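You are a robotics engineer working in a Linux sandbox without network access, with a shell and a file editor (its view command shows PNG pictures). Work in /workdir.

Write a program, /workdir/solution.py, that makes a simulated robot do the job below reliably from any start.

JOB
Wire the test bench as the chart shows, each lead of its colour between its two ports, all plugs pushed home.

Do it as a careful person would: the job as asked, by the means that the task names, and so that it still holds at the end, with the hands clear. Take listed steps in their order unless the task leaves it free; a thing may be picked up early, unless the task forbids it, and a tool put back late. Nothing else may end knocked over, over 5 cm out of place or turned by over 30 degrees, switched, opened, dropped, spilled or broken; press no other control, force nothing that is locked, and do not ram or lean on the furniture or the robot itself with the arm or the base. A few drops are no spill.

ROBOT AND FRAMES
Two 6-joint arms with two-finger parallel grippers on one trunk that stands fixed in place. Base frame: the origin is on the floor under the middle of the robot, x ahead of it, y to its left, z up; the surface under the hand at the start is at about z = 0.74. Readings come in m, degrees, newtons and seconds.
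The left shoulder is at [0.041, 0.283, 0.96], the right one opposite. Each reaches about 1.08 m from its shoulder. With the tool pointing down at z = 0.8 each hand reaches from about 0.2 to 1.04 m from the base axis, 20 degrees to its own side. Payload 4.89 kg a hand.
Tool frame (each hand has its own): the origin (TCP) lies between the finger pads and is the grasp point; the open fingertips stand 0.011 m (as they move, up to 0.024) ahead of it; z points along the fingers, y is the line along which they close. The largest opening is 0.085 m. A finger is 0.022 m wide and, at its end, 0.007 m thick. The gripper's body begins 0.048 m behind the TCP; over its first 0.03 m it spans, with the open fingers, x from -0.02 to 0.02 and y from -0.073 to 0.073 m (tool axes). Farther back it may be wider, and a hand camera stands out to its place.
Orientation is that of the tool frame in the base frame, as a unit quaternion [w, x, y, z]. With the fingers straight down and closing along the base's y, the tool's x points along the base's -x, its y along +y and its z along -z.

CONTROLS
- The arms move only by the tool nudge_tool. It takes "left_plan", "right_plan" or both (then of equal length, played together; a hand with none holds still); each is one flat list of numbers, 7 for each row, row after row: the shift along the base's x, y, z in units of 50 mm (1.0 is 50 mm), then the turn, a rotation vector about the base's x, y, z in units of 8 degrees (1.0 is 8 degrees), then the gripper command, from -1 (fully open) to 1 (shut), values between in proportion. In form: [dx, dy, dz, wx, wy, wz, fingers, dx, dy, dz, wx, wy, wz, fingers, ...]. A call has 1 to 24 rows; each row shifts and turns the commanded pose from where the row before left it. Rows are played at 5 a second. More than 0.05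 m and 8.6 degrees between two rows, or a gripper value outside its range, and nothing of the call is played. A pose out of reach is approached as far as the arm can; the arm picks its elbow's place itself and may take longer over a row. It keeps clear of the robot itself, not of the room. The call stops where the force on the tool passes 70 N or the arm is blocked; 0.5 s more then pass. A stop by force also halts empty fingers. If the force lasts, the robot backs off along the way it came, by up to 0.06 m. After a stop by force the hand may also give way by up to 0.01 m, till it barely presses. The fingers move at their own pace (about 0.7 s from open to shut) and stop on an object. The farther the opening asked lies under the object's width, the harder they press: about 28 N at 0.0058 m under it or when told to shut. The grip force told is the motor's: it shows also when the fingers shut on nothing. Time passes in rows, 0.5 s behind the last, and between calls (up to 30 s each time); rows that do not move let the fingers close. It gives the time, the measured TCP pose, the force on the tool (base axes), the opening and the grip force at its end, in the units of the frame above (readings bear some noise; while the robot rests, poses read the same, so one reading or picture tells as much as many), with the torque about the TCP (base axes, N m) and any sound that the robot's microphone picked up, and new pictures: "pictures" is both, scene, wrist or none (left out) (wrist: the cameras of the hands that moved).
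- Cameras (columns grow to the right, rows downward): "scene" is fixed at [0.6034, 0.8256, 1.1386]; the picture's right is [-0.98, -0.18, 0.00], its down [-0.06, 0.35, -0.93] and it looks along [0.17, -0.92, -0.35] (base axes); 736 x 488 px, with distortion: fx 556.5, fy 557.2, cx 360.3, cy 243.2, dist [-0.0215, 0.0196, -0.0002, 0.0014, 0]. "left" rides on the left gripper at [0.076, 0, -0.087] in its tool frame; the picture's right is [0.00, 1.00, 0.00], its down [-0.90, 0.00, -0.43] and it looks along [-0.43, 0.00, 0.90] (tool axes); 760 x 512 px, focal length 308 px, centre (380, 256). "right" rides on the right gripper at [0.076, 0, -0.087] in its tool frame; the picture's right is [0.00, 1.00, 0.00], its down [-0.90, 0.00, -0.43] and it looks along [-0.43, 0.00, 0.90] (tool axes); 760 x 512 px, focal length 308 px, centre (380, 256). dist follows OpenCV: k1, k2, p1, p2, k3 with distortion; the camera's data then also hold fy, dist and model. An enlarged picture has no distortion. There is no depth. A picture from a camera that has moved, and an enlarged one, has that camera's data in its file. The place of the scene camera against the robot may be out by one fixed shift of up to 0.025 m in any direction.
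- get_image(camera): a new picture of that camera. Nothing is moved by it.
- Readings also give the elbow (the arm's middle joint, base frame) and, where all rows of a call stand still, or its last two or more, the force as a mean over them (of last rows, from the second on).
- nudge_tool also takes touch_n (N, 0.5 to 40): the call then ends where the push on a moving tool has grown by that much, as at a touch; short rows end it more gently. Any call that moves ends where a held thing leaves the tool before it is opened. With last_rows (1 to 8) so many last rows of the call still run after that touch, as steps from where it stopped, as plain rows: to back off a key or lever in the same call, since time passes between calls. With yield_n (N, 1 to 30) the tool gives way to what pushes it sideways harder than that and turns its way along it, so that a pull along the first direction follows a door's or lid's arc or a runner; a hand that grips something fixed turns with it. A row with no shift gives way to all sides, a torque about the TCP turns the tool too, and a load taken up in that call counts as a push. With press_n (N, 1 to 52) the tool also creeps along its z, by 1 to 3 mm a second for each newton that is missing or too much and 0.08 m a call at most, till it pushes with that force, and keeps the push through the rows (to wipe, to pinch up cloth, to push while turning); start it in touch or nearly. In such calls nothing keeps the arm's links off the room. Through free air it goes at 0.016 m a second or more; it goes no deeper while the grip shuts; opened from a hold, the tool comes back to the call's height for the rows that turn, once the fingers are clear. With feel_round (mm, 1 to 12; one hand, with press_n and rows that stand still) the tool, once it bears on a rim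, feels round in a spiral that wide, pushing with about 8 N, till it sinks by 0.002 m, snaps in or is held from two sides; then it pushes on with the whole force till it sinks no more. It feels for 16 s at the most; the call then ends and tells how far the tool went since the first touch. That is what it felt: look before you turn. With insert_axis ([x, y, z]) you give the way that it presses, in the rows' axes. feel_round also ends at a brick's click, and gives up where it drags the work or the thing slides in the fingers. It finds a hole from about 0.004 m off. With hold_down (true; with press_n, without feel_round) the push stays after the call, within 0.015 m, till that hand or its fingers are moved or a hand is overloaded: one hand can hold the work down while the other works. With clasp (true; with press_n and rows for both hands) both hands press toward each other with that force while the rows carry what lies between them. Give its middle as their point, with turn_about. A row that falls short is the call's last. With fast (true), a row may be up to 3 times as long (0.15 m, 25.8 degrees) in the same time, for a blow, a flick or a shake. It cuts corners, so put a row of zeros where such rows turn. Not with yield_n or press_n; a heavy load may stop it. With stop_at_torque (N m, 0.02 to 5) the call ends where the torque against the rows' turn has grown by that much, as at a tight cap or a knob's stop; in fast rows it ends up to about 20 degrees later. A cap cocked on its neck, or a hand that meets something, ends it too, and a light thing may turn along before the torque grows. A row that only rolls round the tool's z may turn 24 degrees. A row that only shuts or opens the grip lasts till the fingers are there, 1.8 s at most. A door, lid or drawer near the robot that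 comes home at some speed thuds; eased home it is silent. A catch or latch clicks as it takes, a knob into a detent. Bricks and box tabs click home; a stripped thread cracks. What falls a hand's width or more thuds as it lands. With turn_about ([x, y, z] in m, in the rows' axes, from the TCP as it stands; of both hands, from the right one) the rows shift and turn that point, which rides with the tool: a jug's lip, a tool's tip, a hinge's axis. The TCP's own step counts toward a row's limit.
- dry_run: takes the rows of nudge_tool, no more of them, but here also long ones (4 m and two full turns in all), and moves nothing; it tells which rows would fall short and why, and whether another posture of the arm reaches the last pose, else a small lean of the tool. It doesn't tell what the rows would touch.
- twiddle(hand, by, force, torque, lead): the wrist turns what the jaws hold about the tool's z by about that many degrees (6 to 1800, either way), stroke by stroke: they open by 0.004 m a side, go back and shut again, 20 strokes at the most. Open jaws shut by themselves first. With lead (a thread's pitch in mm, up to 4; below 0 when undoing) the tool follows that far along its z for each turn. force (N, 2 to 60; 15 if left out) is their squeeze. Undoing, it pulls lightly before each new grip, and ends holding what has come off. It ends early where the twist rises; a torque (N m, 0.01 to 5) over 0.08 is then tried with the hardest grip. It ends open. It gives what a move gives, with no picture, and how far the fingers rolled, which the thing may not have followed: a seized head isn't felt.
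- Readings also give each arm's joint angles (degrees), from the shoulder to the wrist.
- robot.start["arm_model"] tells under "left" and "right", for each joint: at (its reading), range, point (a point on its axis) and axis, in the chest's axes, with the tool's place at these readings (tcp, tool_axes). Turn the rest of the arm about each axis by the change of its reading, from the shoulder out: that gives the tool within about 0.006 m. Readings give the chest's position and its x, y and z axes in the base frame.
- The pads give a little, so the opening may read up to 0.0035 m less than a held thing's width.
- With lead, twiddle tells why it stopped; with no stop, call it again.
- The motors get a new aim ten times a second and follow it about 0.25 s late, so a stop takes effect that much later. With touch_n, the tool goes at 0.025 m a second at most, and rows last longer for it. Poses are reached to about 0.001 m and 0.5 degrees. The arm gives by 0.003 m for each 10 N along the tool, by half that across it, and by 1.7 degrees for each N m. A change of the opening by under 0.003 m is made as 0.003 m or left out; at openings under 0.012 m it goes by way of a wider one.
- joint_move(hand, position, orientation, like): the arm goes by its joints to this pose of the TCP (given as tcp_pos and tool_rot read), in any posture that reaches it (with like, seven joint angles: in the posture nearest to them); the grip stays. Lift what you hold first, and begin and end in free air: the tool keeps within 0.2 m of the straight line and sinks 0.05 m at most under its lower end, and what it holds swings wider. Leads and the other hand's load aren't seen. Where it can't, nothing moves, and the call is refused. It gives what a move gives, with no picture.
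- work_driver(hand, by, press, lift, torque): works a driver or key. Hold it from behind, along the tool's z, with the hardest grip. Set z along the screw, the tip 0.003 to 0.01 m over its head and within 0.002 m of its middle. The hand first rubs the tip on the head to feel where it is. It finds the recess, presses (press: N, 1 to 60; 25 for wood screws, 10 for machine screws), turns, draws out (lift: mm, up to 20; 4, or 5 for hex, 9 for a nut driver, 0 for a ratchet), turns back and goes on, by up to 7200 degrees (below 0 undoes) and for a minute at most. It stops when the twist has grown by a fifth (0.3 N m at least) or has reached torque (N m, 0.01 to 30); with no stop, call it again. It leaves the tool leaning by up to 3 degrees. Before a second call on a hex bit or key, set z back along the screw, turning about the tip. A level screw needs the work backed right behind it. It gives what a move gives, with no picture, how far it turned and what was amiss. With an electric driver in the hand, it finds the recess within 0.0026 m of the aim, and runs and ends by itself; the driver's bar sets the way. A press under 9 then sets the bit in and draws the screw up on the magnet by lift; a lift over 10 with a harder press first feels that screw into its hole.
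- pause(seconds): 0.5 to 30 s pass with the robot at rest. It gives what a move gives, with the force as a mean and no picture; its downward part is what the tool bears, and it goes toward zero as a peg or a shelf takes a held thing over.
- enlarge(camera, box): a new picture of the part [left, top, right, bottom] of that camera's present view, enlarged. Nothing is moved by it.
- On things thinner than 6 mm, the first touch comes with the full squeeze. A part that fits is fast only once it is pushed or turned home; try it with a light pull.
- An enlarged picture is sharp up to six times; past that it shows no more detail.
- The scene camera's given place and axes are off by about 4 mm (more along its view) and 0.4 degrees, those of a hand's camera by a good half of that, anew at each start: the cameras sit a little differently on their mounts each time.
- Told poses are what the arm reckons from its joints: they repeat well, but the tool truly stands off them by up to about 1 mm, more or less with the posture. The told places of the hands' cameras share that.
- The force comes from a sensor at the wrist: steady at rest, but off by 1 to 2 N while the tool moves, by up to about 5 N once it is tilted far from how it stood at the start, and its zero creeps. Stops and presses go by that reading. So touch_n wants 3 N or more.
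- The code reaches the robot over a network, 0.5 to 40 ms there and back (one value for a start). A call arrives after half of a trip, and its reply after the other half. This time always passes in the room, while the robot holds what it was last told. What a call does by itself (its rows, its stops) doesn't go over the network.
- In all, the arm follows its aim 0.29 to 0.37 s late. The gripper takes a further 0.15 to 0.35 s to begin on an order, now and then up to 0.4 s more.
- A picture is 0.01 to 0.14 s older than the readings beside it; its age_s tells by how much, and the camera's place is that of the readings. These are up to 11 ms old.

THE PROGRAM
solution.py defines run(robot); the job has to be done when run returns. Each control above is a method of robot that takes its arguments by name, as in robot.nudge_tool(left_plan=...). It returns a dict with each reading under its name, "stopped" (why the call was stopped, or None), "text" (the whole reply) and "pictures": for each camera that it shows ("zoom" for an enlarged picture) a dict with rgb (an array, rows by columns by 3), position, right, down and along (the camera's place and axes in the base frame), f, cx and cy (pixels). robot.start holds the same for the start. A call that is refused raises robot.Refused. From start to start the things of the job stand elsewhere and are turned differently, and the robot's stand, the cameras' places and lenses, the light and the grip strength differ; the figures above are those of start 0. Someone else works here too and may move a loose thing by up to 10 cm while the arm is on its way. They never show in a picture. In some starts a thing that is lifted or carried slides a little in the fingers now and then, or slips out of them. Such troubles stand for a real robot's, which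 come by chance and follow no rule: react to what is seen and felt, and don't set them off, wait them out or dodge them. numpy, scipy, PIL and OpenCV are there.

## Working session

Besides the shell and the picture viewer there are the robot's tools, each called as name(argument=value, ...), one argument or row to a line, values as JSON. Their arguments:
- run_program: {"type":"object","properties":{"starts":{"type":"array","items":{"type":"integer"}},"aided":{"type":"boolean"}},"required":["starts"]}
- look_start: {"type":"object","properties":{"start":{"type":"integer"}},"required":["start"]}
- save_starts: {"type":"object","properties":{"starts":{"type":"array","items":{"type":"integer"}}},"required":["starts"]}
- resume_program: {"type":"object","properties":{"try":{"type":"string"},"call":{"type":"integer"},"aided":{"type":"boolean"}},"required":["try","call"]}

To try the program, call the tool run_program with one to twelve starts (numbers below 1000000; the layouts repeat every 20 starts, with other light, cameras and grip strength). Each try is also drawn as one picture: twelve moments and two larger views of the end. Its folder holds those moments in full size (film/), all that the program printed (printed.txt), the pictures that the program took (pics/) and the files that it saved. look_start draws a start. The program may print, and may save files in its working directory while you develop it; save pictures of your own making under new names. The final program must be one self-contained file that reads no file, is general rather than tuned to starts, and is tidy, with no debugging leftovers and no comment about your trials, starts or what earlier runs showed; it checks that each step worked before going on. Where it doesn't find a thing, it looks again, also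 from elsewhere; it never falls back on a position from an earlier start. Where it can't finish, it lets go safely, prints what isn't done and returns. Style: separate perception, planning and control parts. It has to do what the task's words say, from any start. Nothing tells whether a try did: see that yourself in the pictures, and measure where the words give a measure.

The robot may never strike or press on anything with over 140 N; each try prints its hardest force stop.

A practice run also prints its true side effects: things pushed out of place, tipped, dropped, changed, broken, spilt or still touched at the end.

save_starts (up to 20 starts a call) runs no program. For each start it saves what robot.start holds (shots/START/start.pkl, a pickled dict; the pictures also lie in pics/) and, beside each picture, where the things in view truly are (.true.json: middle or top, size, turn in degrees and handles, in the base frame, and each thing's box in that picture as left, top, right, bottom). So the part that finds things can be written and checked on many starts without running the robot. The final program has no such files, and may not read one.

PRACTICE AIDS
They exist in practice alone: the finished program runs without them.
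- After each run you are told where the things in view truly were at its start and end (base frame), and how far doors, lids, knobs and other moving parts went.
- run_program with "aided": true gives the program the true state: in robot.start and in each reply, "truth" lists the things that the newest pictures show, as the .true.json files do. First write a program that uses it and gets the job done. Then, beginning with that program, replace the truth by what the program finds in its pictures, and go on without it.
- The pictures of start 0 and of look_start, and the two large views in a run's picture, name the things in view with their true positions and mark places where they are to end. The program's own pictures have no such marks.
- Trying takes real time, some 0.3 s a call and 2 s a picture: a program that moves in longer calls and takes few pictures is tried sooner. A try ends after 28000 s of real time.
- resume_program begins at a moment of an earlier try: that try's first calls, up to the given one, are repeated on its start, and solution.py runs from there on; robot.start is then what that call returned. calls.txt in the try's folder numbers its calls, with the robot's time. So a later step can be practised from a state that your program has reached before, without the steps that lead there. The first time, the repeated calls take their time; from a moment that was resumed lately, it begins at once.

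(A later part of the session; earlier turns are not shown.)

```bash
cd /workdir; cat src/55_plan.py
```

```text
# ======================================================================================
# Planning: which plug goes where, and how
# ======================================================================================

GRASP_TILT = 20.0           # leaves plug and port in the camera's view between the fingers
PINCH_TILT = 4.0            # lays the pads' ends along a cable
RAKE_TILT = 15.0
RAKE_OPENING = 0.004
GRASP_SETBACK = 0.0110      # of the fingertips' lowest corner behind a plug's middle
GRASP_PLAY = 0.008          # of the opening over a plug's width
TRAVEL_HEIGHT = 0.13
HANG_HEIGHT = 0.40          # at which a lead hangs clear of everything
FAR_STANDOFF = 0.090        # at which the camera sees a held plug against the table
NEAR_STANDOFF = 0.020
MOST_CROWDING = 0.06        # of the fingers' places beside a plug that is to be grasped
LANDING_RADIUS = 0.29       # of a free plug round the port that holds its lead's other end


def fingertip_pose(point, yaw, tilt):
    """The pose that sets the lowest corner of the fingertips on the table at that point."""
    return placing(np.array([PAD_HALF_WIDTH, 0.0, TIP_REACH]), [*point[:2], 0.0], yaw, tilt)


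def grasp_pose(plug):
    return fingertip_pose(plug.position - GRASP_SETBACK * heading(plug.yaw), plug.yaw,
                          PINCH_TILT if plug.kind is CABLE else GRASP_TILT)


def close_look_pose(plug):
    """Over a plug, with the camera looking steeply at it."""
    return grasp_pose(plug).shifted(0.10 * UP + 0.04 * heading(plug.yaw))


def hold_of(plug, grasp):
    """How a plug sits in fingers that shut on it with their tips on the table."""
    front = (plug.point(0.0) - grasp.position) @ grasp.axes
    return Hold(plug.colour, plug.kind, front * (1.0, 0.0, 1.0), grasp.tilt)


def usual_hold(kind):
    plug = Plug("", kind, kind.height / 2 * UP, 0.0, 0.0)
    return hold_of(plug, grasp_pose(plug))


def hand_points(opening):
    """Points on the gripper and its camera, in the tool frame."""
    rises = np.array([0.0, 0.012, 0.025, 0.037, 0.039, 0.047, 0.055, 0.063, 0.072, 0.09])
    widths = opening / 2 + np.interp(rises, [0.0, 0.037, 0.039, 0.09], [0.0075, 0.010, 0.023, 0.054])
    depths = np.interp(rises, [0.037, 0.06], [PAD_HALF_WIDTH, 0.02])
    fingers = [(x * depth, y * width, TIP_REACH - rise) for rise, width, depth in zip(rises, widths, depths)
               for x in (-1, 0, 1) for y in (-1, -0.6, 0.6, 1)]
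    return np.array(fingers + list(itertools.product((0.06, 0.08, 0.098), (-0.02, 0.0, 0.02), [-0.058])))


@dataclass
class Plugging:
    """One plug's way into its port.  For a lead's first plug, `landing` is where the other comes to lie."""
    arm: object
    plug: Plug
    link: Link
    port: Port
    roll: float
    carry: list
    landing: np.ndarray = None


@dataclass
class Shifting:
    """A lead's end is taken at `grip`, carried along and put down, so that its plug lies at `landing`."""
    arm: object
    grip: Plug
    carry: list
    landing: np.ndarray


@dataclass
class Raking:
    """The shut fingers go down behind a lead at `start` and draw it away from the devices."""
    arm: object
    plug: Plug
    start: Pose
    end: Pose


class Planner:
    """Chooses arms, grasps and paths on the surveyed bench."""

    def __init__(self, bench, arms):
        self.bench, self.arms = bench, arms
        self.tried = []

    def tries_near(self, place):
        """How often the fingers have gone for something at that place in vain."""
        return sum(np.linalg.norm((place - other)[:2]) < 0.012 for other in self.tried)

    # ---- the hand's way

    def viewpoint(self, eye, tilt, slack, preferred):
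        """The arm and pose that bring a camera to that place, or within `slack` of it along y."""
        options = []
        for arm in self.arms:
            for shift in sorted(np.linspace(-slack, slack, 13), key=abs):
                pose = placing(CAMERA_PLACE, eye + shift * LEFT, 0.0, tilt)
                if arm.kinematics.allows(pose, self.bench):
                    options.append((abs(shift) + slack / 2 * (arm is not preferred), arm, pose))
                    break
        if not options:
            raise Setback("no arm reaches a place to look from")
        return min(options, key=lambda option: option[0])[1:]

    def route(self, arm, start, goal):
        """The poses that lead from one pose to another over everything on the table."""
        first, last = (pose.at_height(max(pose.position[2], TRAVEL_HEIGHT)) for pose in (start, goal))
        for spare in (0.0, 0.25, 0.33, 0.42):
            inner = [replace(pose, position=np.array([min(pose.position[0], self.bench.face - spare / 2),
                                                      max(pose.position[1], self.bench.right + spare),
                                                      pose.position[2]])) for pose in (first, last)]
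            route = [first, *inner, last] if spare else [first, last]
            if arm.kinematics.allows_path(route, self.bench):
                return route + [goal]
        return [first, last, goal]

    def hand_is_clear(self, pose, opening, margin=0.005):
        """Whether the hand can come down to that pose past the devices and the plugs in them."""
        points = pose.position + hand_points(opening) @ pose.axes.T
        places = np.array([port.position[1] for port in self.bench.ports])
        tops = np.array([PHONE_HEIGHT if port.kind is NARROW else DEVICE_HEIGHT for port in self.bench.ports])
        near = np.abs(points[:, 1:2] - places) < np.abs(points[:, 1:2] - places).min(1, keepdims=True) + 0.025
        blocked = self.bench.in_row(points, margin) & (points[:, 2] < (near * tops).max(1) + 0.003)
        for port in self.bench.ports:
            blocked |= (port.filled & (points[:, 0] > port.cable_end[0] - 0.012) & (points[:, 2] < PORT_HEIGHT + 0.008)
                        & (np.abs(points[:, 1] - port.position[1]) < port.kind.width / 2 + 0.005))
        return not blocked.any()

    def has_room(self, plug):
        return (self.hand_is_clear(grasp_pose(plug), plug.kind.width + GRASP_PLAY)
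                and self.bench.edge_distance(plug.position - GRASP_SETBACK * heading(plug.yaw)) > 0.002)

    def lies_free(self, scan, plug):
        return scan.crowding(plug) < MOST_CROWDING and self.tries_near(plug.position) < 2 and self.has_room(plug)

    def can_grasp(self, arm, plug):
        return all(arm.kinematics.allows(pose, self.bench) for pose in (grasp_pose(plug), close_look_pose(plug)))

    def roll_for(self, arm, port):
        """The least roll about a round pin with which an arm serves a port, or None if it cannot."""
        hold = usual_hold(port.kind)
        for roll in (0.0, -12.0, -20.0, -27.0, -34.0) if port.kind is TEST else (0.0,):
            if all(arm.kinematics.allows(hold.pose_at(port, standoff, roll), self.bench)
                   for standoff in (FAR_STANDOFF, -port.kind.tip_length - 0.004)):
                return roll
        return None

    def servers(self, port):
        """The arms that serve a port, each with its roll, the handiest first."""
        rolls = [(arm, self.roll_for(arm, port)) for arm in self.arms]
        return sorted((pair for pair in rolls if pair[1] is not None),
                      key=lambda pair: (-pair[1], np.linalg.norm(port.position - pair[0].kinematics.points[0])))

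    # ---- plugging in

    def hang_pose(self, arm, point, yaw, slack):
        """A pose over that point, or within `slack` of it, in which a lead hangs clear; or None."""
        shoulder = arm.kinematics.points[0]
        for nearer, lower in itertools.product(np.arange(0.0, slack + 0.001, 0.025), (0.0, 0.02, 0.04)):
            pose = Pose(point + nearer * unit(shoulder - point), yaw, GRASP_TILT).at_height(HANG_HEIGHT - lower)
            if arm.kinematics.allows(pose, self.bench):
                return pose
        return None

    def laying(self, arm, plug, landing, goal):
        """The poses that lift a lead clear by a plug and lay it out from `landing` toward `goal`."""
        way = unit((goal.position - landing) * (1.0, 1.0, 0.0))
        yaw = yaw_of(way)
        middle = plug.position - 0.12 * heading(plug.yaw)
        middle[0] = np.clip(middle[0], self.bench.front + 0.08, self.bench.front + 0.16)
        middle[1] = np.clip(middle[1], self.bench.right + 0.33, self.bench.left - 0.12)
        top, hang = self.hang_pose(arm, middle, plug.yaw, 0.2), self.hang_pose(arm, landing + 0.06 * way, yaw, 0.05)
        if top is None or hang is None:
            return None
        descent = [Pose(landing + along * way, yaw + (1.0 - share) * wrap(goal.yaw - yaw), GRASP_TILT,
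                        (1.0 - share) * goal.roll).at_height(height)
                   for along, height, share in ((0.09, 0.30, 1.0), (0.155, 0.19, 1.0), (0.21, 0.11, 0.6))]
        carry = [grasp_pose(plug).shifted(0.07 * UP), top, hang, *descent, goal]
        return carry if arm.kinematics.allows_path(carry, self.bench) else None

    def places(self, scan, plug, anchor, radii, yaws):
        """The plug at clear places round the point that its cable comes from, best first, with costs."""
        options = []
        for radius, yaw in itertools.product(radii, yaws):
            place = replace(plug, position=anchor * (1.0, 1.0, 0.0) + radius * heading(yaw), yaw=wrap(yaw))
            overhang = 0.045 - self.bench.edge_distance(place.position + 0.055 * heading(yaw))
            if overhang < 0.03 and place.position[0] < self.bench.face - 0.05 and self.has_room(place):
                options.append((4.0 * scan.clutter_at(place.position) + 15.0 * max(overhang, 0.0)
                                + 0.3 * self.tries_near(place.position), place))
        return sorted(options, key=lambda option: option[0])

    def landings(self, scan, link, port, radii=(LANDING_RADIUS,), widest=132.0):
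        """Places for the free plug of a lead whose other end is in `port`, best first, with costs."""
        other = link.other(port)
        yaws = np.sign(other.position[1] - port.position[1]) * np.arange(96.0, widest, 5.0)
        servers = self.servers(other)
        options = [(cost + 0.004 * abs(abs(place.yaw) - 120.0), place) for cost, place in
                   self.places(scan, Plug(link.colour, other.kind, None, 0.0, 1.0), port.cable_end, radii, yaws)
                   if any(self.can_grasp(arm, place) for arm, _ in servers)]
        return sorted(options, key=lambda option: option[0])

    def first_plug(self, scan, leads, links):
        """The best plan for starting one of these leads, each with the first of its plugs, or None.

        Leads near the devices go first, before the loops of the wired ones cover them.
        """
        options = []
        for link, port in ((link, port) for link in links for port in link.ports):
            fitting = [ends for ends in leads if (ends[0].colour, ends[0].kind) == (link.colour, port.kind)]
            low, high = sorted(port.position[1] for port in link.ports)
            covered = [plug for plug in scan.plugs if plug.position[0] > self.bench.face - 0.17
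                       and low - 0.02 < plug.position[1] < high + 0.02]
            for (cost, landing), ends in itertools.product(fitting and self.landings(scan, link, port)[:4], fitting):
                plug = ends[0]
                cost += (-2.0 * (ends[0].position[0] + ends[-1].position[0]) + 10.0 * scan.crowding(plug)
                         + 0.15 * sum(other not in ends for other in covered) + 0.5 * (1.0 - plug.score)
                         + 0.5 * self.tries_near(plug.position) + 0.6 * self.is_enclosed(plug))
                options.append((cost, plug, link, port, landing.position))
        for _, plug, link, port, landing in sorted(options, key=lambda option: option[0]):
            for arm, roll in self.servers(port):
                goal = usual_hold(port.kind).pose_at(port, FAR_STANDOFF, roll)
                carry = self.can_grasp(arm, plug) and self.laying(arm, plug, landing, goal)
                if carry:
                    return Plugging(arm, plug, link, port, roll, carry, landing)
        return None

    def is_enclosed(self, plug):
        """Whether a plug lies between the devices and the loop of a wired lead."""
        filled = [port.position[1] for port in self.bench.ports if port.filled]
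        return plug.position[0] > self.bench.face - 0.14 and sum(y < plug.position[1] for y in filled) % 2 == 1

    def second_plug(self, plug, link):
        """The plan for finishing a lead with this plug, or None."""
        port, = link.open_ports
        for arm, roll in self.servers(port):
            goal = usual_hold(port.kind).pose_at(port, FAR_STANDOFF, roll)
            carry = [grasp_pose(plug).shifted(0.06 * UP), goal.shifted(0.025 * UP), goal]
            if self.can_grasp(arm, plug) and arm.kinematics.allows_path(carry, self.bench):
                return Plugging(arm, plug, link, port, roll, carry)
        return None

    # ---- getting at a plug

    def grips_near(self, scan, plug):
        """Free places for taking a lead at a plug or behind it, each with its distance from the plug."""
        grips = [(plug, 0.0)] + [
            (replace(stretch, yaw=stretch.yaw + 180.0), along + 0.02) for stretch, along in
            scan.stretches(plug.colour, plug.cable_end, plug.yaw + 180.0, 0.15) if along > 0.012]
        return [(grip, distance) for grip, distance in grips if self.lies_free(scan, grip)]

    def grips_beyond(self, scan, colour, port):
        """The same for a plug that is not seen, on the cable that comes to it from a port."""
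        return [(stretch, CABLE_LENGTH + 0.02 - along) for stretch, along in
                scan.stretches(colour, port.cable_end, 180.0, CABLE_LENGTH - 0.02)[::-1]
                if along > 0.11 and self.lies_free(scan, stretch)]

    def shifting(self, grips, places):
        """A plan that brings a plug to the first of these places that it can by one of the grips, or None."""
        for place, (grip, distance), arm in ((place, grip, arm) for place in places
                                             for grip in grips[:12:2] for arm in self.arms):
            start = grasp_pose(grip).shifted(0.008 * UP)
            drawn_back = start.shifted(-0.04 * (grip.kind is CABLE) * heading(grip.yaw))
            if not self.hand_is_clear(drawn_back, grip.kind.width):
                drawn_back = start
            end = grasp_pose(replace(grip, position=place.position - distance * heading(place.yaw), yaw=place.yaw))
            lift = (0.05 + 0.4 * distance) * UP
            carry = [start, drawn_back, drawn_back.shifted(lift), end.shifted(lift), end]
            if (self.can_grasp(arm, grip) and self.hand_is_clear(end, grip.kind.width + GRASP_PLAY)
                    and arm.kinematics.allows_path(carry, self.bench)):
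                return Shifting(arm, grip, carry, place.position)
        return None

    def freeing_loose_end(self, scan, plug, link):
        """A plan that lays the free plug of a half-wired lead where it can be grasped, or None."""
        home = link.other(*link.open_ports)
        places = [place for _, place in self.landings(scan, link, home, (0.26, 0.22, 0.18), 170.0)]
        grips = self.grips_near(scan, plug) if plug else []
        return self.shifting(grips or self.grips_beyond(scan, link.colour, home), places[:12])

    def freeing_lead(self, scan, plugs, links):
        """A plan that lays one of these plugs where its lead can be started from it, or None."""
        for plug in sorted(plugs, key=lambda plug: (not self.lies_free(scan, plug), plug.position[0])):
            options = self.places(scan, plug, plug.position - 0.15 * heading(plug.yaw), (0.15, 0.2, 0.25),
                                  plug.yaw + np.arange(-165.0, 181.0, 15.0))
            options.sort(key=lambda option: option[0] + 0.002 * abs(wrap(option[1].yaw - plug.yaw))
                         + 2.0 * option[1].position[0])
            grips = self.grips_near(scan, plug)
            plan = grips and self.shifting(grips, (
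                place for _, place in options[:25] if np.linalg.norm(place.position - plug.position) > 0.03
                and self.first_plug(scan, [[place]], links)))
            if plan:
                return plan
        return None

    def is_wedged(self, plug):
        """Whether a plug lies too near the devices for the hand."""
        return plug.position[0] > self.bench.face - 0.075 and not self.has_room(plug)

    def raking(self, scan, plugs, most_tries=3):
        """A plan that draws one of these plugs away from the devices, or None."""
        options = []
        for plug in plugs:
            for part, along in [(plug, -0.02)] + scan.stretches(plug.colour, plug.cable_end, plug.yaw + 180.0, 0.15):
                behind = part.position[0] + part.kind.width / 2 + 0.004
                corner = np.array([min(behind, self.bench.face - 0.027), part.position[1], 0.0])
                stroke = self.bench.face - 0.075 - along / 3 - corner[0]
                under = scan.taken_share(corner + (0.001, -0.011, 0.0), corner + (0.022, 0.011, 0.0))
                swept = scan.taken_share(corner + (stroke - 0.025, -0.03, 0.0), corner + (-0.018, 0.03, 0.0))
                start = fingertip_pose(corner, 0.0, RAKE_TILT)
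                if (stroke < -0.005 and self.tries_near(plug.position) < most_tries
                        and self.hand_is_clear(start, RAKE_OPENING, margin=0.003)):
                    options.append((100.0 * (behind - corner[0]) + 3.0 * along + 3.0 * under + 3.0 * swept
                                    + 0.5 * self.tries_near(start.position), start, stroke, plug))
        for _, start, stroke, plug in sorted(options, key=lambda option: option[0]):
            end = start.shifted(stroke * FORWARD)
            for arm in self.arms:
                if arm.kinematics.allows_path([start.at_height(TRAVEL_HEIGHT), start, end], self.bench):
                    return Raking(arm, plug, start, end)
        return None
```

```bash
cd /workdir; cat src/30_leads.py src/40_held.py src/50_reach.py
```

```text
# ======================================================================================
# Perception: the leads on the table
# ======================================================================================

def table_shading(rgb, table, valid, blur):
    """What the bare table would look like at each pixel, with the soft shadows on it."""
    bare = ndimage.binary_erosion((unlike_table(rgb, table) < 1.0) & valid, iterations=2).astype(np.float32)
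    small = cv2.resize(np.dstack([rgb * bare[..., None], bare]), None, fx=0.125, fy=0.125,
                       interpolation=cv2.INTER_AREA)
    mixed = smooth(small, blur / 8) + 0.01 * smooth(small, blur / 2) + 1e-5 * np.append(table, 1.0)
    return cv2.resize((mixed[..., :3] / mixed[..., 3:]).astype(np.float32), rgb.shape[1::-1])


def lead_masks(rgb, shading):
    """For each colour of lead, the pixels that have it."""
    logs = np.log((rgb + 4.0) / (shading + 4.0))
    green, blue = logs[..., 1] - logs[..., 0], logs[..., 2] - logs[..., 0]
    masks = {"red": green < -0.6, "yellow": (green > -0.6) & (blue < -0.7), "blue": blue > 0.28}
    warm = ndimage.binary_opening(masks["red"] | masks["yellow"])
    plain = ~ndimage.binary_dilation(warm, iterations=2) & (blue < 0.15)
    masks["white"] = plain & (logs[..., 0] - 1.5 * blue > 0.45) & (logs[..., 2] > -0.25)
    masks["black"] = plain & (logs[..., 2] + 1.5 * blue < -0.7) & (logs[..., 2] < -0.25)
    return masks


class Scan:
    """What lies on the table, from views out of one place."""

    def __init__(self, views, bench, low, high, step):
        self.grid, self.eye = Grid(low, high, step, z=0.003), views[0].eye
        rgb, seen = self.grid.picture(views)
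        rgb = smooth(rgb, 0.7)
        points = self.grid.points
        over_devices = points + (self.eye - points) * DEVICE_HEIGHT / self.eye[2]
        self.valid = (ndimage.binary_erosion(seen, iterations=3) & (bench.edge_distance(points) > 0.003)
                      & (points[..., 1] > bench.right + 0.006)
                      & ~bench.in_row(points, 0.007) & ~bench.in_row(over_devices))
        table = table_colour(rgb[self.valid])
        shading = table_shading(rgb, TABLE_RGB if table is None else table, self.valid, 0.008 / step)
        self.masks = {colour: ndimage.binary_opening(mask & self.valid).astype(np.float32)
                      for colour, mask in lead_masks(rgb, shading).items()}
        self.taken = np.max(list(self.masks.values()), axis=0)
        self.clutter = smooth(self.taken, 0.02 / step)
        self.plugs = [plug for colour in self.masks for plug in self.find_plugs(colour)]

    def apparent(self, points):
        """Where points at any height show on the raster."""
        return self.eye + (points - self.eye) * (self.eye[2] - self.grid.z) / (self.eye[2] - points[..., 2:])

    def plug_likeness(self, layer, kind, middles, yaws):
        """How well a layer shows a plug's body at each of these places and yaws, its cable behind."""
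        forward, sideways = heading(yaws)[:, None], heading(yaws + 90.0)[:, None]
        lean = (middles.mean(0) - self.eye) * kind.height / 2 / self.eye[2]
        length = kind.length / 2 + 0.6 * np.abs(forward @ lean)[..., None]
        width = kind.width / 2 + 0.6 * np.abs(sideways @ lean)[..., None]

        def cover(along, beyond, across, aside):
            along, beyond, across, aside = (np.ravel(part)[:, None] for part in
                                            np.broadcast_arrays(along, beyond, across, aside))
            offsets = forward * (along * length + beyond) + sideways * (across * width + aside)
            return self.grid.read(layer, self.apparent(middles)[:, None, None] + offsets).mean(-1)

        sides, spread = np.array([[-1.0], [1.0]]), np.linspace(-0.7, 0.7, 5)
        body = (cover(spread, 0.0, sides, -0.001 * sides) + cover(sides, -0.001 * sides, spread, 0.0)) / 2
        flanks = cover(spread, 0.0, sides, 0.002 * sides)
        shoulders = cover(-1.0, np.array([-0.002, -0.005]), 0.0, sides * (kind.width / 2 + 0.0005))
        cable = cover(-1.0, -np.arange(0.002, 0.026, 0.003), 0.0, 0.0)
        ahead = cover(1.0, kind.tip_length + np.array([0.002, 0.005, 0.008]), 0.0, 0.001 * sides)
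        cheeks = cover(1.0, np.array([0.002, 0.004]), sides, 0.0)
        return body + 0.4 * (cable - 1) - 0.5 * flanks - 0.25 * (shoulders + cheeks) - 0.15 * ahead

    def fit_plug(self, colour, layer, kind, middle):
        """The plug of that kind that fits best near a place."""
        yaw, middle = 0.0, np.array([*middle[:2], kind.height / 2])
        for reach, turn, count in ((0.006, 180.0, 48), (0.002, 8.0, 9), (0.0007, 2.0, 5)):
            span = np.linspace(-reach, reach, 7)
            middles = middle + np.array(list(itertools.product(span, span, [0.0])))
            yaws = yaw + np.linspace(-turn, turn, count)
            scores = self.plug_likeness(layer, kind, middles, yaws)
            best, best_yaw = np.unravel_index(scores.argmax(), scores.shape)
            middle, yaw = middles[best], yaws[best_yaw]
        return Plug(colour, kind, middle, wrap(yaw), float(scores.max()))

    def find_plugs(self, colour):
        mask, step = self.masks[colour], self.grid.step
        kinds = (WIDE, NARROW) if colour == "white" else (TEST,)
        solid = cv2.morphologyEx(mask, cv2.MORPH_CLOSE, np.ones((3, 3)))
        depth = smooth(cv2.distanceTransform(solid.astype(np.uint8), cv2.DIST_L2, 5), 0.002 / step) * step
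        peaks = (depth == ndimage.maximum_filter(depth, int(0.012 / step))) & (depth > 0.19 * kinds[-1].width)
        layer = smooth(solid, 0.0007 / step)
        fits = [self.fit_plug(colour, layer, kind, middle) for middle in self.grid.points[peaks] for kind in kinds]
        plugs = []
        for plug in sorted(fits, key=lambda plug: -plug.score):
            if plug.score > 0.45 and all(np.linalg.norm(plug.position - other.position) > 0.012 for other in plugs):
                plugs.append(plug)
        return plugs

    def clutter_at(self, point):
        return float(self.grid.read(self.clutter, point, 0.05))

    def taken_share(self, low, high):
        """The share of a rectangle of the table that things take up."""
        return float(self.grid.read(self.taken, Grid(low, high, 0.001).points).mean())

    def crowding(self, plug):
        """The share of the fingers' places beside a plug that other things take up."""
        sideways = heading(plug.yaw + 90.0)
        lean = abs((plug.position - self.eye) @ sideways) / self.eye[2] * plug.kind.height / 2
        across = plug.kind.width / 2 + np.linspace(lean + 0.002, 0.012, 12)
        points = (plug.position + np.linspace(-0.014, 0.010, 13)[:, None, None] * heading(plug.yaw)
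                  + np.concatenate([across, -across])[:, None] * sideways)
        return float(self.grid.read(self.taken, self.apparent(points)).mean())

    def follow_cable(self, colour, start, yaw):
        """The likeliest courses of a cable from a point on.

        Yields for each step the length so far, and the courses' points, last yaws and costs.
        """
        stride, turns = 0.005, np.arange(-18.0, 19.0, 4.5)
        mask = self.masks[colour]
        layer = np.maximum(smooth(mask, 0.001 / self.grid.step), 0.6 * (self.taken - mask))
        shifts = np.linspace(-0.003, 0.003, 7)[:, None] * heading(yaw + 90.0)
        courses = (self.apparent(start) + shifts)[:, None]
        yaws, costs = np.full(len(courses), float(yaw)), np.zeros(len(courses))
        for count in range(1, int(1.25 * CABLE_LENGTH / stride)):
            yaws = (yaws[:, None] + turns).ravel()
            parents = np.repeat(np.arange(len(courses)), len(turns))
            ends = courses[parents, -1] + stride * heading(yaws)
            missing = 1.0 - self.grid.read(layer, np.stack([ends, ends - stride / 2 * heading(yaws)])).mean(0)
            costs = (costs[:, None] + (turns / 25.0) ** 2).ravel() + 3.0 * missing ** 2
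            order = np.argsort(costs)
            cells = np.column_stack([ends[order, :2] / 0.0015, yaws[order] / 9.0]).round()
            kept = order[np.sort(np.unique(cells, axis=0, return_index=True)[1])[:600]]
            courses = np.concatenate([courses[parents[kept]], ends[kept, None]], axis=1)
            yaws, costs = yaws[kept], costs[kept]
            yield count * stride, courses, yaws, costs

    def trace(self, colour, start, yaw, plugs):
        """For each of these plugs, how unlikely it is to end the cable that leaves a point."""
        doubts = np.full(len(plugs), 30.0)
        for length, courses, yaws, costs in self.follow_cable(colour, start, yaw):
            for number, plug in enumerate(plugs):
                misfit = ((np.linalg.norm(courses[:, -1] - self.apparent(plug.cable_end), axis=1) / 0.004) ** 2
                          + (wrap(yaws - plug.yaw) / 20.0) ** 2 + ((length - CABLE_LENGTH) / 0.015) ** 2)
                doubts[number] = min(doubts[number], (costs + misfit).min())
        return doubts

    def stretches(self, colour, start, yaw, length):
        """The stretches of a cable from a point on, as far as it shows, each with its distance along it."""
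        for covered, courses, _, costs in self.follow_cable(colour, start, yaw):
            if covered > length or costs.min() > 14.0:
                break
            course = courses[costs.argmin()]
        found = []
        for before, middle, after, along in zip(course, course[2:], course[4:], itertools.count(0.01, 0.005)):
            if self.grid.read(self.masks[colour], middle) > 0.5:
                found.append((Plug(colour, CABLE, middle, yaw_of(after - before), 1.0), along))
        return found

    def stretch_at(self, near):
        """The stretch of cable that lies about where this one was seen, or None."""
        start = near.position - 0.02 * heading(near.yaw)
        return next((stretch for stretch, along in self.stretches(near.colour, start, near.yaw, 0.04)
                     if along > 0.019 and stretch.matches(near, 0.008, 25.0)), None)

    def both_ends(self, plug):
        """This plug and, if it is found, the one at the other end of its lead."""
        others = [other for other in self.plugs if other is not plug and other.colour == plug.colour
                  and (other.kind is TEST or other.kind is not plug.kind)]
        if plug.kind is TEST or not others:
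            return [plug] + others[:1]
        doubts = self.trace(plug.colour, plug.cable_end, plug.yaw + 180.0, others)
        return [plug, others[doubts.argmin()]] if doubts.min() < 12.0 else [plug]

    def loose_end(self, link):
        """The plug at the free end of a lead whose other end is home, or None."""
        port, = link.open_ports
        plugs = [plug for plug in self.plugs if (plug.colour, plug.kind) == (link.colour, port.kind)]
        if port.kind is TEST or not plugs:
            return max(plugs, key=lambda plug: plug.score, default=None)
        doubts = self.trace(link.colour, link.other(port).cable_end, 180.0, plugs)
        doubts += [8.0 * any(plug.matches(other, 0.008, 12.0) for other in link.strangers) for plug in plugs]
        if link.landing is not None:
            doubts += [min(np.linalg.norm(plug.position - link.landing) / 0.05, 3.0) - 3.0 for plug in plugs]
        return plugs[doubts.argmin()] if doubts.min() < 12.0 else None
# ======================================================================================
# Perception: a plug in the fingers
# ======================================================================================

def plug_solids(kind, gap):
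    """Points on the tip, the body and the sleeve of a plug that is held with that gap."""
    ball = unit(np.array([way for way in itertools.product(range(-2, 3), repeat=3) if any(way)]))
    corners = np.array(list(itertools.product((-0.5, 0.5), repeat=3)))

    def block(middle, size, radius):
        inner = middle * FORWARD + corners * (np.array(size) - 2 * radius)
        return (inner[:, None] + radius * ball).reshape(-1, 3)

    on_its_side = abs(gap - kind.height) < abs(gap - kind.width)
    section = (kind.height, kind.width) if on_its_side else (kind.width, kind.height)
    rounding = kind.tip_width / 2 if kind is TEST else 0.0007
    sleeve = np.concatenate([radius * ball * (0, 1, 1) - behind * FORWARD for radius, behind in
                             ((0.0028, kind.length), (0.0021, kind.length + SLEEVE_LENGTH))])
    return [block(0.0, (2 * kind.tip_length, kind.tip_width, kind.tip_height), rounding),
            block(-kind.length / 2, (kind.length, *section), EDGE_RADIUS), sleeve]


def edge_field(image, faint):
    """For each pixel the way in which the image rises, as a vector of length one at a strong edge."""
    slopes = np.dstack(np.gradient(smooth(image, 1.5)))
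    return slopes / np.sqrt((slopes ** 2).sum(-1, keepdims=True) + faint ** 2)


def measure_hold(view, tcp, tool_axes, hold, gap):
    """How a plug sits in the fingers, from its outline against the table, and the share found of that.

    The plug may have slid along the pads, and swivelled about the place where they press it.
    """
    def drawn(solids):
        sketch = np.zeros(view.rgb.shape[:2], np.uint8)
        for solid in solids:
            pixels = np.round(16 * view.project(tcp + solid @ tool_axes.T)).astype(np.int32)
            cv2.fillConvexPoly(sketch, cv2.convexHull(pixels), 1, shift=4)
        return sketch[:, 250:-250]

    def swivelled(points, pitch):
        pivot = -(hold.kind.length / 2 + PIVOT_SETBACK) * FORWARD
        level = pivot + (points - pivot) @ turned(0.0, pitch).T
        return hold.front + level @ turned(0.0, hold.tilt - 180.0).T

    clear = 1 - drawn(np.array(list(itertools.product(
        (-PAD_HALF_WIDTH - 0.0004, PAD_HALF_WIDTH), side * (gap / 2 + np.array([-0.0011, PAD_THICKNESS])),
        (TIP_REACH - 0.001, TIP_REACH - 0.037)))) for side in (-1, 1))[..., None]
    down, across = 70, 8
    logs = np.log(view.rgb[:, 250:-250] + 20.0)
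    edges = np.dstack([edge_field(logs @ CONTRASTS[colour], 0.015) for colour in (hold.colour, "metal")])
    edges = np.pad(clear * edges, ((down, down), (across, across), (0, 0)))
    tip, *solids = plug_solids(hold.kind, gap)
    matches = []
    for pitch in np.arange(-30.0, 30.5, 1.0):
        body = drawn(swivelled(solid, pitch) for solid in solids)
        outline = np.dstack(np.gradient(smooth(body | drawn([swivelled(tip, pitch)]), 1.0)))
        on_body = cv2.dilate(body, np.ones((7, 7)))[..., None]
        scores = cv2.matchTemplate(edges, np.dstack([outline * on_body, outline * (1 - on_body)]), cv2.TM_CCORR)
        row, column = np.unravel_index(scores.argmax(), scores.shape)
        length = np.linalg.norm(outline * np.roll(clear, (down - row, across - column), axis=(0, 1)), axis=-1).sum()
        matches.append((scores.max() - 0.3 * length, scores.max() / length, pitch, row, column))
    _, share, pitch, row, column = max(matches)
    front = view.beside(tcp + tool_axes @ swivelled(np.zeros(3), pitch), np.array([column - across, row - down]))
    return replace(hold, front=(front - tcp) @ tool_axes, tilt=hold.tilt + pitch), float(share)
# ======================================================================================
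# Planning: what an arm can reach
# ======================================================================================

LINK_RADIUS = 0.078         # of the arm's joint housings, with a margin
JOINT_MARGINS = np.array([8.0, 8.0, 18.0, 8.0, 8.0, 6.0])
HAND_CORNERS = np.array([(x, y, z) for x, half, z in ((0.100, 0.025, -0.085), (0.0, 0.078, -0.055),
                                                     (-0.075, 0.025, -0.100), (0.0, 0.055, 0.020))
                         for y in (-half, half)])


class Kinematics:
    """An arm's joints: which poses they reach, and where the links then lie."""

    def __init__(self, start, side, frame):
        model, chest = start["arm_model"][side], np.array(start["chest axes"])
        turning = np.any(model["axis"], axis=1)
        self.points = frame.point(model["point"] @ chest + start["chest position"])[turning]
        self.axes = frame.vector(model["axis"] @ chest)[turning]
        self.tcp = frame.point(model["tcp"] @ chest + start["chest position"])
        self.tool_axes = frame.vector(model["tool_axes"] @ chest).T
        self.limits = ((model["range"] - np.array(model["at"])[:, None])[turning]
                       + JOINT_MARGINS[:, None] * (1, -1))

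    def forward(self, angles):
        """The joints' places and axes, and the tool's, with the joints turned by these angles."""
        turns = Rotation.from_rotvec(self.axes * angles[:, None], degrees=True).as_matrix()
        rotation, shift, points, axes = np.eye(3), np.zeros(3), [], []
        for point, axis, turn in zip(self.points, self.axes, turns):
            points.append(rotation @ point + shift)
            axes.append(rotation @ axis)
            rotation, shift = rotation @ turn, shift + rotation @ (point - turn @ point)
        return np.array(points), np.array(axes), rotation @ self.tcp + shift, rotation @ self.tool_axes

    def solve(self, pose):
        """The joints' places nearest to that pose, and whether it is reached within their ranges."""
        angles, goal = np.zeros(len(self.axes)), pose.axes
        for _ in range(30):
            points, axes, tcp, tool_axes = self.forward(angles)
            miss = np.concatenate([pose.position - tcp,
                                   0.3 * Rotation.from_matrix(goal @ tool_axes.T).as_rotvec()])
            if np.linalg.norm(miss) < 0.001:
                angles[-1] = self.limits[-1].mean() + wrap(angles[-1] - self.limits[-1].mean())
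                return points, bool(np.all((self.limits[:, 0] < angles) & (angles < self.limits[:, 1])))
            slopes = np.hstack([np.cross(axes, tcp - points), 0.3 * axes])
            step = np.degrees(slopes @ np.linalg.solve(slopes.T @ slopes + 1e-4 * np.eye(6), miss))
            angles += step * min(1.0, 30.0 / np.abs(step).max())
        return points, False

    def unwound(self, pose):
        """The same pose with its yaw counted from the arm's own heading, as the wrist turns."""
        points = self.solve(pose)[0]
        own = yaw_of(points[3] - points[0])
        return replace(pose, yaw=own + wrap(pose.yaw - own))

    def allows(self, pose, bench):
        """Whether the arm reaches that pose and stays off the wall."""
        points, reached = self.solve(pose)
        corners = pose.position + HAND_CORNERS @ pose.axes.T
        return (reached and points[2:, 1].min() - LINK_RADIUS > bench.right
                and corners[:, 1].min() - 0.01 > bench.right)

    def allows_path(self, poses, bench):
        poses = [self.unwound(pose) for pose in poses]
        return all(self.allows(first.toward(last, share), bench)
                   for first, last in zip(poses, poses[1:]) for share in (0.25, 0.5, 0.75, 1.0))
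```

```bash
cd /workdir; cat dev/tail.py dev/lib.py dev/plan_test.py dev/build.py dev/sub.py
```

```text
# ---------------------------------------------------------------- DEV ONLY
import pickle as _pk, os as _os, time as _tm, traceback as _tb
np.set_printoptions(precision=4, suppress=True, linewidth=220)
_N = [0]
_T0 = _tm.time()
def log(*a):
    with open('log.txt', 'a') as f: print('%5.0f' % (_tm.time() - _T0), *a, file=f)
class _P(_pk.Pickler):
    def persistent_id(self, o):
        if isinstance(o, View):
            if not hasattr(o, '_f'):
                _N[0] += 1; o._f = 'rec/v%04d.png' % _N[0]
                cv2.imwrite(o._f, o.rgb[..., ::-1].astype(np.uint8), [cv2.IMWRITE_PNG_COMPRESSION, 1])
            return ('View', {k: v for k, v in o.__dict__.items() if k in ('_f', 'eye', 'axes', 'focal', 'centre', 'clear_rows')})
        if isinstance(o, PlugType): return ('PlugType', o.name)
        if type(o).__name__ in ('Port', 'Link', 'Bench', 'Plug', 'Pose', 'Frame', 'Hold'):
            return (type(o).__name__, dict(o.__dict__))
def rec(name, *data):
    _os.makedirs('rec', exist_ok=True); _N[0] += 1; n = _N[0]
    with open('rec/%04d_%s.pkl' % (n, name), 'wb') as f: _P(f).dump(data)
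    return n
def _recorded(name, show=lambda r: r):
    fn = globals()[name]
    def wrapper(*a):
        n = rec(name, *a); t = _tm.process_time(); r = fn(*a)
        log('REC', n, name, show(r), '%.1fs' % (_tm.process_time() - t)); return r
    globals()[name] = wrapper
_play = Arm.play
def _play2(self, steps, rest=0, **o):
    r = _play(self, steps, rest, **o); p = self.pose
    heard = [l for l in self.reply['text'].splitlines() if 'heard' in l]
    log('   mv', self.side[0], 't%.0f' % self.reply['time_s'], len(steps), p.position, '%.1f %.1f %.1f' % (p.yaw, p.tilt, p.roll), 'F', self.force.round(1), 'gap', self.gap, o or '', self.reply['stopped'] or '', *heard)
    return r
Arm.play = _play2
_scan_init = Scan.__init__
def _scan_init2(self, *a):
    n = rec('scan' if a[-1] > 0.0004 else 'close', *a); _scan_init(self, *a)
    log('REC', n, 'scan', ' '.join('%s%s(%.3f,%.3f,%.0f|%.2f|%.2f)' % (p.colour[:3], p.kind.name[0].upper(), *p.position[:2], p.yaw, p.score, self.crowding(p)) for p in self.plugs))
Scan.__init__ = _scan_init2
_trace = Scan.trace
def _trace2(self, *a):
    r = _trace(self, *a); log('TRACE', a[0], r.round(1), [p.position[:2].round(3).tolist() for p in a[3]]); return r
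Scan.trace = _trace2
for _n in ('measure_mount', 'locate_port', 'read_chart'): _recorded(_n)
_recorded('measure_hold', lambda r: 'front %s tilt %.1f prot %.1f share %.2f' % (r[0].front * 1e3, r[0].tilt, r[0].protrusion * 1e3, r[1]))
def _logged(cls, name, show=lambda *a: '', out=lambda self, r, *a: r, quiet=False):
    fn = getattr(cls, name)
    def wrapper(self, *a, **k):
        if not quiet: log('>>', name, show(*a))
        r = fn(self, *a, **k)
        o = out(self, r, *a)
        if o is not None: log('<<', name, o)
        return r
    setattr(cls, name, wrapper)
_setback_init = Setback.__init__
def _sb(self, m): log('!! SETBACK', m); _setback_init(self, m)
Setback.__init__ = _sb
def _pl(p): return '%s %s (%.3f,%.3f,%.0f)' % (p.colour, p.kind.name, *p.position[:2], p.yaw)
_logged(Handler, 'plug_in', lambda p: '%s %s -> %s roll %.0f landing %s' % (p.arm.side, _pl(p.plug), p.port.name, p.roll, p.landing))
_logged(Handler, 'shift', lambda p: '%s %s -> %s' % (p.arm.side, _pl(p.grip), p.landing))
_logged(Handler, 'rake', lambda p: '%s %s from %s to %s' % (p.arm.side, _pl(p.plug), p.start.position, p.end.position))
_logged(Handler, 'touch_down', out=lambda s, r, *a: '%s level %.1f felt %s' % (r, s.arm.level * 1e3, np.round(np.array(s.arm.felt_heights[-1:]) * 1e3, 1)), quiet=True)
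_logged(Handler, 'press', lambda p: p.name)
_logged(Handler, 'make_safe'); _logged(Handler, 'push_again', lambda k: k.name)
_logged(Rig, 'empty_among', out=lambda s, r, *a: [p.name for p in r]); _logged(Job, 'recheck', lambda n: n)
_logged(Rig, 'survey', out=lambda s, r: (rec('survey', s.bench, r, s.frame), s.frame.yaw, s.bench.front, s.bench.face, s.bench.left, s.bench.right))
_aim, _push = Handler.aim, Handler.push
def _aim2(self, hold, port, roll):
    r = _aim(self, hold, port, roll); self._h = hold, port; self._first = self.tip_offset(hold, port) * 1e3; return r
def _push2(self, d):
    r = _push(self, d)
    if hasattr(self, '_h'):
        hold, port = self._h
        log('PUSH', self.arm.side, port.kind.name, r, 'from', self._first.round(1), 'to', (self.tip_offset(hold, port) * 1e3).round(1), 'port', port.position, 'tilt %.0f prot %.1f' % (hold.tilt, hold.protrusion * 1e3))
        if not r: rec('blocked', self.arm.zoom((380, 308), 5.0), hold, self.arm.pose, port)
    return r
Handler.aim, Handler.push = _aim2, _push2
_scan = Job.scan
def _scan2(self, y):
    r = _scan(self, y); rec('state', self.links, self.planner.tried); return r
Job.scan = _scan2
_run = run
_print = print
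def run(robot):
    said = []
    globals()['print'] = lambda *a, **k: (log('SAY', *a), said.append(a[0])) if 'file' not in k else _print(*a, **k)
    try: _run(robot)
    except Exception:
        log(_tb.format_exc()); _print(_tb.format_exc()[-400:])
    _print(len(said) - 1, 'setbacks;', said[-1:] )
import pickle,sys,time,glob,os
for _f in sorted(glob.glob('/workdir/src/*.py')): exec(compile(open(_f).read(),_f,'exec'))
np.set_printoptions(precision=4,suppress=True,linewidth=220)
def load(f):
    run=os.path.dirname(os.path.dirname(f))
    class U(pickle.Unpickler):
        def persistent_load(s,p):
            t,d=p
            if t=='PlugType': return {k.name:k for k in (WIDE,NARROW,TEST)}[d]
            o=object.__new__(globals()[t]); o.__dict__.update(d)
            if t=='View': o.rgb=cv2.imread(run+'/'+d['_f'])[...,::-1].astype(np.float32); o._p=run+'/'+d['_f']
            return o
    return U(open(f,'rb')).load()
def recs(run,name): return sorted(glob.glob(f'/workdir/runs/{run}/rec/*_{name}.pkl'))
def tag(f): p=f.split('/'); return p[-3].replace('start','')+':'+p[-1][:4]
def sheet(ims,cols,out='/tmp/a.png',scale=1.0):
    h=max(i.shape[0] for i in ims); w=max(i.shape[1] for i in ims)
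    M=np.zeros((-(-len(ims)//cols)*h,cols*w,3),np.uint8)
    for k,i in enumerate(ims): M[k//cols*h:k//cols*h+i.shape[0],k%cols*w:k%cols*w+i.shape[1]]=np.clip(i,0,255)[...,::-1]
    if scale!=1: M=cv2.resize(M,None,fx=scale,fy=scale,interpolation=cv2.INTER_AREA)
    cv2.imwrite(out,M)
def text(im,t,at=(3,14),c=(255,0,0),s=0.45):
    im=np.ascontiguousarray(np.clip(im,0,255).astype(np.uint8)); cv2.putText(im,t,at,0,s,c,1,cv2.LINE_AA); return im
def draw_scan(sc,views,scale=1.0,masks=False):
    rgb,_=sc.grid.picture(views)
    if masks:
        rgb=np.full_like(rgb,110)*sc.valid[...,None]
        for c,m in sc.masks.items(): rgb[m>0]=LEAD_RGB[c]
    im=np.ascontiguousarray(cv2.resize(rgb[::-1,::-1],None,fx=scale,fy=scale,interpolation=cv2.INTER_AREA).astype(np.uint8))
    def px(p): 
        q=(p[1::-1]-sc.grid.low[::-1])/sc.grid.step; return (int((rgb.shape[1]-1-q[0])*scale),int((rgb.shape[0]-1-q[1])*scale))
    for p in sc.plugs:
        cv2.line(im,px(p.position),px(p.point(0.02)),(255,0,255),1)
        cv2.putText(im,'%s%s%.2f'%(p.colour[:3] if p.colour!='white' else '',p.kind.name[0].upper() if p.colour=='white' else '',p.score),tuple(np.array(px(p.position))+(-18,-9)),0,0.4,(0,255,0) if masks else (0,0,0),1,cv2.LINE_AA)
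    draw_scan.px=px
    return im
exec(open('/workdir/dev/lib.py').read())
import types
PY=np.array([.277,.193,.119,.083,.047,.011,-.063,-.148,-.2255,-.2664,-.3245,-.359,-.394,-.430,-.487,-.529])
def setup(s,left=None):
    d=pickle.load(open(f'/workdir/shots/{s}/start.pkl','rb'))
    V=lambda F:[View(d['pictures'][c],F,clear_rows=CLEAR_ROWS) for c in ('left','right')]
    F=Frame(find_front_edge(V(Frame(0)))); b,_=measure_bench(V(F)); b.right=b.left-1.045; b.face=b.front+.286
    cols=[PHONE_RGB['red'],PHONE_RGB['yellow']]+[(30,30,30)]*4+[PHONE_RGB['green'],PHONE_RGB['pink']]+[LEAD_RGB[c] for c in 'red black black red blue yellow yellow blue'.split()]
    b.ports=[Port({'n':NARROW,'w':WIDE,'t':TEST}[k],np.array([b.face,y+b.left-.408,.04]),np.array(c),1) for k,y,c in zip('nnwwwwnntttttttt',PY,cols)]
    arms=[types.SimpleNamespace(side=c,kinematics=Kinematics(d,c,F)) for c in ('left','right')]
    return Planner(b,arms),chart_links(b.ports,['green','red','pink','yellow'])
if __name__=='__main__':
  for s in (0,5,17,16):
    P,links=setup(s)
    for a in P.arms: print(s,a.side,[P.roll_for(a,p) for p in P.bench.ports])
  for s in (0,14):
    P,links=setup(s); r=f'008_start{s}'
    for k,ls in ((1,links[4:]),(0,links[:4])):
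        vs=load(recs(r,'scan')[k])[0]; vs=vs[1:]+vs[:1]
        sc=Scan(vs,P.bench,(P.bench.front,vs[0].eye[1]-0.4),(P.bench.face+.04,vs[0].eye[1]+0.4),0.0006)
        t=time.time()
        print([(p.colour,p.position[:2].round(2).tolist(),P.has_room(p),round(sc.crowding(p),2)) for p in sc.plugs])
        for pl in itertools.islice(P.first_plugs(sc,ls),2): print(pl.arm.side,pl.plug.position,pl.port.name,pl.roll,'%.2f'%pl.cost,pl.landing,'%.1f'%(time.time()-t))
"""python3 dev/build.py [final | extra tail files...]"""
import sys,glob
src=''.join(open(f).read().rstrip('\n')+'\n\n\n' for f in sorted(glob.glob('/workdir/src/*.py'))).rstrip('\n')+'\n'
if sys.argv[1:]!=['final']:
    src+=open('/workdir/dev/tail.py').read()+''.join('\n'+open(f).read() for f in sys.argv[1:])
compile(src,'solution.py','exec')
open('/workdir/solution.py','w').write(src)
print(len(src.splitlines()),'lines')
def sub(p,*pairs):
    p='/workdir/src/'+p; s=open(p).read()
    for a,b in pairs:
        assert a in s,(p,a)
        s=s.replace(a,b,1)
    open(p,'w').write(s)
def between(p,a,b):
    s=open('/workdir/src/'+p).read(); i=s.index(a); return s[i:s.index(b,i)] if b else s[i:]
```

```bash
cd /workdir; python3 dev/build.py; python3 -m pyflakes solution.py 2>&1 | head
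```

```text
1971 lines
python3.13: No module named pyflakes
```

run_program(
  starts=[0,8,14,16],
)

```text
start 0: the program ran to its end; ended at 691 s after 380 calls; force stops 0; side effects: none; picture: runs/011_start0/film.png
truly, at the start (base frame, m): white charging lead middle [0.811, 0.204, 0.744]; wide plug middle [0.768, 0.365, 0.744], turned 15.0 degrees; narrow plug middle [0.863, 0.049, 0.745], turned -156.0 degrees; white charging lead middle [0.736, 0.182, 0.742]; wide plug middle [0.72, 0.348, 0.744], turned 5.0 degrees; narrow plug middle [0.751, 0.018, 0.743], turned -175.0 degrees; white charging lead middle [0.822, 0.045, 0.743]; wide plug middle [0.826, 0.21, 0.744], turned 5.0 degrees; narrow plug middle [0.801, -0.118, 0.743], turned 172.0 degrees; white charging lead middle [0.849, 0.101, 0.742]; wide plug middle [0.847, 0.268, 0.744], turned 1.0 degrees; narrow plug middle [0.853, -0.063, 0.743], turned -178.0 degrees; red test lead middle [0.638, -0.337, 0.743]; red test plug middle [0.639, -0.169, 0.744], turned 0.0 degrees; red test plug middle [0.637, -0.504, 0.744], turned 180.0 degrees; black test lead middle [0.737, -0.381, 0.743]
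truly, at the end (base frame, m): white charging lead middle [0.819, 0.025, 0.761]; wide plug middle [0.893, 0.119, 0.78], turned -90.0 degrees; narrow plug middle [0.893, -0.063, 0.78], turned -90.0 degrees; white charging lead middle [0.819, 0.1, 0.762]; wide plug middle [0.893, 0.011, 0.78], turned -90.0 degrees; narrow plug middle [0.893, 0.193, 0.78], turned -90.0 degrees; white charging lead middle [0.82, -0.055, 0.764]; wide plug middle [0.893, 0.047, 0.78], turned -90.0 degrees; narrow plug middle [0.893, -0.147, 0.78], turned -90.0 degrees; white charging lead middle [0.823, 0.179, 0.759]; wide plug middle [0.893, 0.083, 0.78], turned -90.0 degrees; narrow plug middle [0.893, 0.277, 0.78], turned -90.0 degrees; red test lead middle [0.809, -0.285, 0.763]; red test plug middle [0.894, -0.225, 0.78], turned -90.0 degrees; red test plug middle [0.894, -0.356, 0.78], turned -90.0 degrees; black test lead middle [0.808, -0.285, 0.76]
0 setbacks; ['All eight leads are wired as the chart shows.']

start 8: the program ran to its end; ended at 724 s after 392 calls; force stops 0; side effects: none; picture: runs/011_start8/film.png
truly, at the start (base frame, m): white charging lead middle [0.69, 0.193, 0.742]; wide plug middle [0.727, 0.354, 0.744], turned -10.0 degrees; narrow plug middle [0.656, 0.033, 0.743], turned 170.0 degrees; white charging lead middle [0.698, 0.142, 0.744]; wide plug middle [0.669, 0.307, 0.744], turned 9.0 degrees; narrow plug middle [0.727, -0.02, 0.743], turned -170.0 degrees; white charging lead middle [0.805, 0.009, 0.742]; wide plug middle [0.786, 0.175, 0.744], turned 6.0 degrees; narrow plug middle [0.823, -0.155, 0.743], turned -174.0 degrees; white charging lead middle [0.83, 0.202, 0.742]; wide plug middle [0.823, 0.368, 0.744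], turned 2.0 degrees; narrow plug middle [0.837, 0.037, 0.743], turned -178.0 degrees; red test lead middle [0.675, -0.33, 0.743]; red test plug middle [0.699, -0.164, 0.744], turned -8.0 degrees; red test plug middle [0.65, -0.495, 0.744], turned 172.0 degrees; black test lead middle [0.727, -0.349, 0.743]
truly, at the end (base frame, m): white charging lead middle [0.822, 0.178, 0.761]; wide plug middle [0.893, 0.083, 0.78], turned -90.0 degrees; narrow plug middle [0.893, 0.277, 0.78], turned -90.0 degrees; white charging lead middle [0.819, -0.054, 0.766]; wide plug middle [0.893, 0.047, 0.78], turned -90.0 degrees; narrow plug middle [0.891, -0.147, 0.78], turned -91.0 degrees; white charging lead middle [0.819, 0.098, 0.761]; wide plug middle [0.893, 0.011, 0.78], turned -90.0 degrees; narrow plug middle [0.893, 0.193, 0.78], turned -90.0 degrees; white charging lead middle [0.819, 0.025, 0.761]; wide plug middle [0.893, 0.119, 0.78], turned -90.0 degrees; narrow plug middle [0.892, -0.063, 0.78], turned -90.0 degrees; red test lead middle [0.809, -0.286, 0.764]; red test plug middle [0.894, -0.225, 0.78], turned -90.0 degrees; red test plug middle [0.894, -0.356, 0.78], turned -90.0 degrees; black test lead middle [0.806, -0.283, 0.761]
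0 setbacks; ['All eight leads are wired as the chart shows.']

start 14: the program ran to its end; ended at 1096 s after 635 calls; force stops 0; side effects: none; picture: runs/011_start14/film.png
truly, at the start (base frame, m): white charging lead middle [0.715, 0.237, 0.742]; wide plug middle [0.773, 0.393, 0.744], turned -20.0 degrees; narrow plug middle [0.657, 0.082, 0.743], turned 160.0 degrees; white charging lead middle [0.861, 0.099, 0.743]; wide plug middle [0.875, 0.264, 0.744], turned 4.0 degrees; narrow plug middle [0.841, -0.063, 0.743], turned 179.0 degrees; white charging lead middle [0.874, 0.168, 0.743]; wide plug middle [0.86, 0.335, 0.744], turned 1.0 degrees; narrow plug middle [0.89, 0.004, 0.744], turned -177.0 degrees; white charging lead middle [0.856, 0.224, 0.744]; wide plug middle [0.841, 0.39, 0.744], turned 0.0 degrees; narrow plug middle [0.893, 0.065, 0.746], turned -160.0 degrees; red test lead middle [0.658, -0.187, 0.743]; red test plug middle [0.671, -0.02, 0.744], turned -4.0 degrees; red test plug middle [0.646, -0.354, 0.744], turned 176.0 degrees; black test lead middle [0.734, -0.274, 0.743]
truly, at the end (base frame, m): white charging lead middle [0.735, -0.056, 0.748]; wide plug middle [0.822, 0.079, 0.752], turned -52.0 degrees; narrow plug middle [0.71, -0.162, 0.745], turned -84.0 degrees; white charging lead middle [0.827, 0.059, 0.758]; wide plug middle [0.864, 0.208, 0.749], turned -176.0 degrees; narrow plug middle [0.834, 0.008, 0.757], turned -73.0 degrees; white charging lead middle [0.82, 0.073, 0.76]; wide plug middle [0.893, 0.169, 0.78], turned -90.0 degrees; narrow plug middle [0.893, -0.013, 0.78], turned -90.0 degrees; white charging lead middle [0.822, 0.141, 0.761]; wide plug middle [0.893, 0.061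, 0.78], turned -90.0 degrees; narrow plug middle [0.893, 0.243, 0.78], turned -90.0 degrees; red test lead middle [0.809, -0.236, 0.764]; red test plug middle [0.894, -0.175, 0.78], turned -90.0 degrees; red test plug middle [0.894, -0.306, 0.78], turned -90.0 degrees; black test lead middle [0.807, -0.231, 0.761]
51 setbacks; ['Not done: the white lead from hub port 3 to the pink phone.']

start 16: the program ran to its end; ended at 694 s after 375 calls; force stops 0; side effects: none; picture: runs/011_start16/film.png
truly, at the start (base frame, m): white charging lead middle [0.409, 0.598, 0.743]; wide plug middle [0.296, 0.721, 0.744], turned 42.0 degrees; narrow plug middle [0.52, 0.477, 0.744], turned -137.0 degrees; white charging lead middle [0.48, 0.494, 0.743]; wide plug middle [0.396, 0.638, 0.746], turned 29.0 degrees; narrow plug middle [0.565, 0.352, 0.743], turned -149.0 degrees; white charging lead middle [0.507, 0.642, 0.743]; wide plug middle [0.356, 0.714, 0.744], turned 64.0 degrees; narrow plug middle [0.659, 0.582, 0.744], turned -107.0 degrees; white charging lead middle [0.599, 0.577, 0.742]; wide plug middle [0.482, 0.695, 0.744], turned 48.0 degrees; narrow plug middle [0.719, 0.466, 0.743], turned -129.0 degrees; red test lead middle [0.754, 0.215, 0.743]; red test plug middle [0.625, 0.321, 0.744], turned 51.0 degrees; red test plug middle [0.885, 0.11, 0.745], turned -129.0 degrees; black test lead middle [0.791, 0.202, 0.743]
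truly, at the end (base frame, m): white charging lead middle [0.543, 0.615, 0.76]; wide plug middle [0.659, 0.604, 0.78], turned -45.0 degrees; narrow plug middle [0.531, 0.732, 0.78], turned -45.0 degrees; white charging lead middle [0.652, 0.508, 0.765]; wide plug middle [0.634, 0.629, 0.78], turned -45.0 degrees; narrow plug middle [0.771, 0.492, 0.78], turned -45.0 degrees; white charging lead middle [0.597, 0.562, 0.761]; wide plug middle [0.583, 0.68, 0.78], turned -45.0 degrees; narrow plug middle [0.712, 0.551, 0.78], turned -45.0 degrees; white charging lead middle [0.491, 0.673, 0.758]; wide plug middle [0.608, 0.655, 0.78], turned -45.0 degrees; narrow plug middle [0.471, 0.792, 0.78], turned -45.0 degrees; red test lead middle [0.81, 0.334, 0.764]; red test plug middle [0.827, 0.438, 0.78], turned -45.0 degrees; red test plug middle [0.92, 0.345, 0.78], turned -45.0 degrees; black test lead middle [0.805, 0.334, 0.761]
0 setbacks; ['All eight leads are wired as the chart shows.']
```

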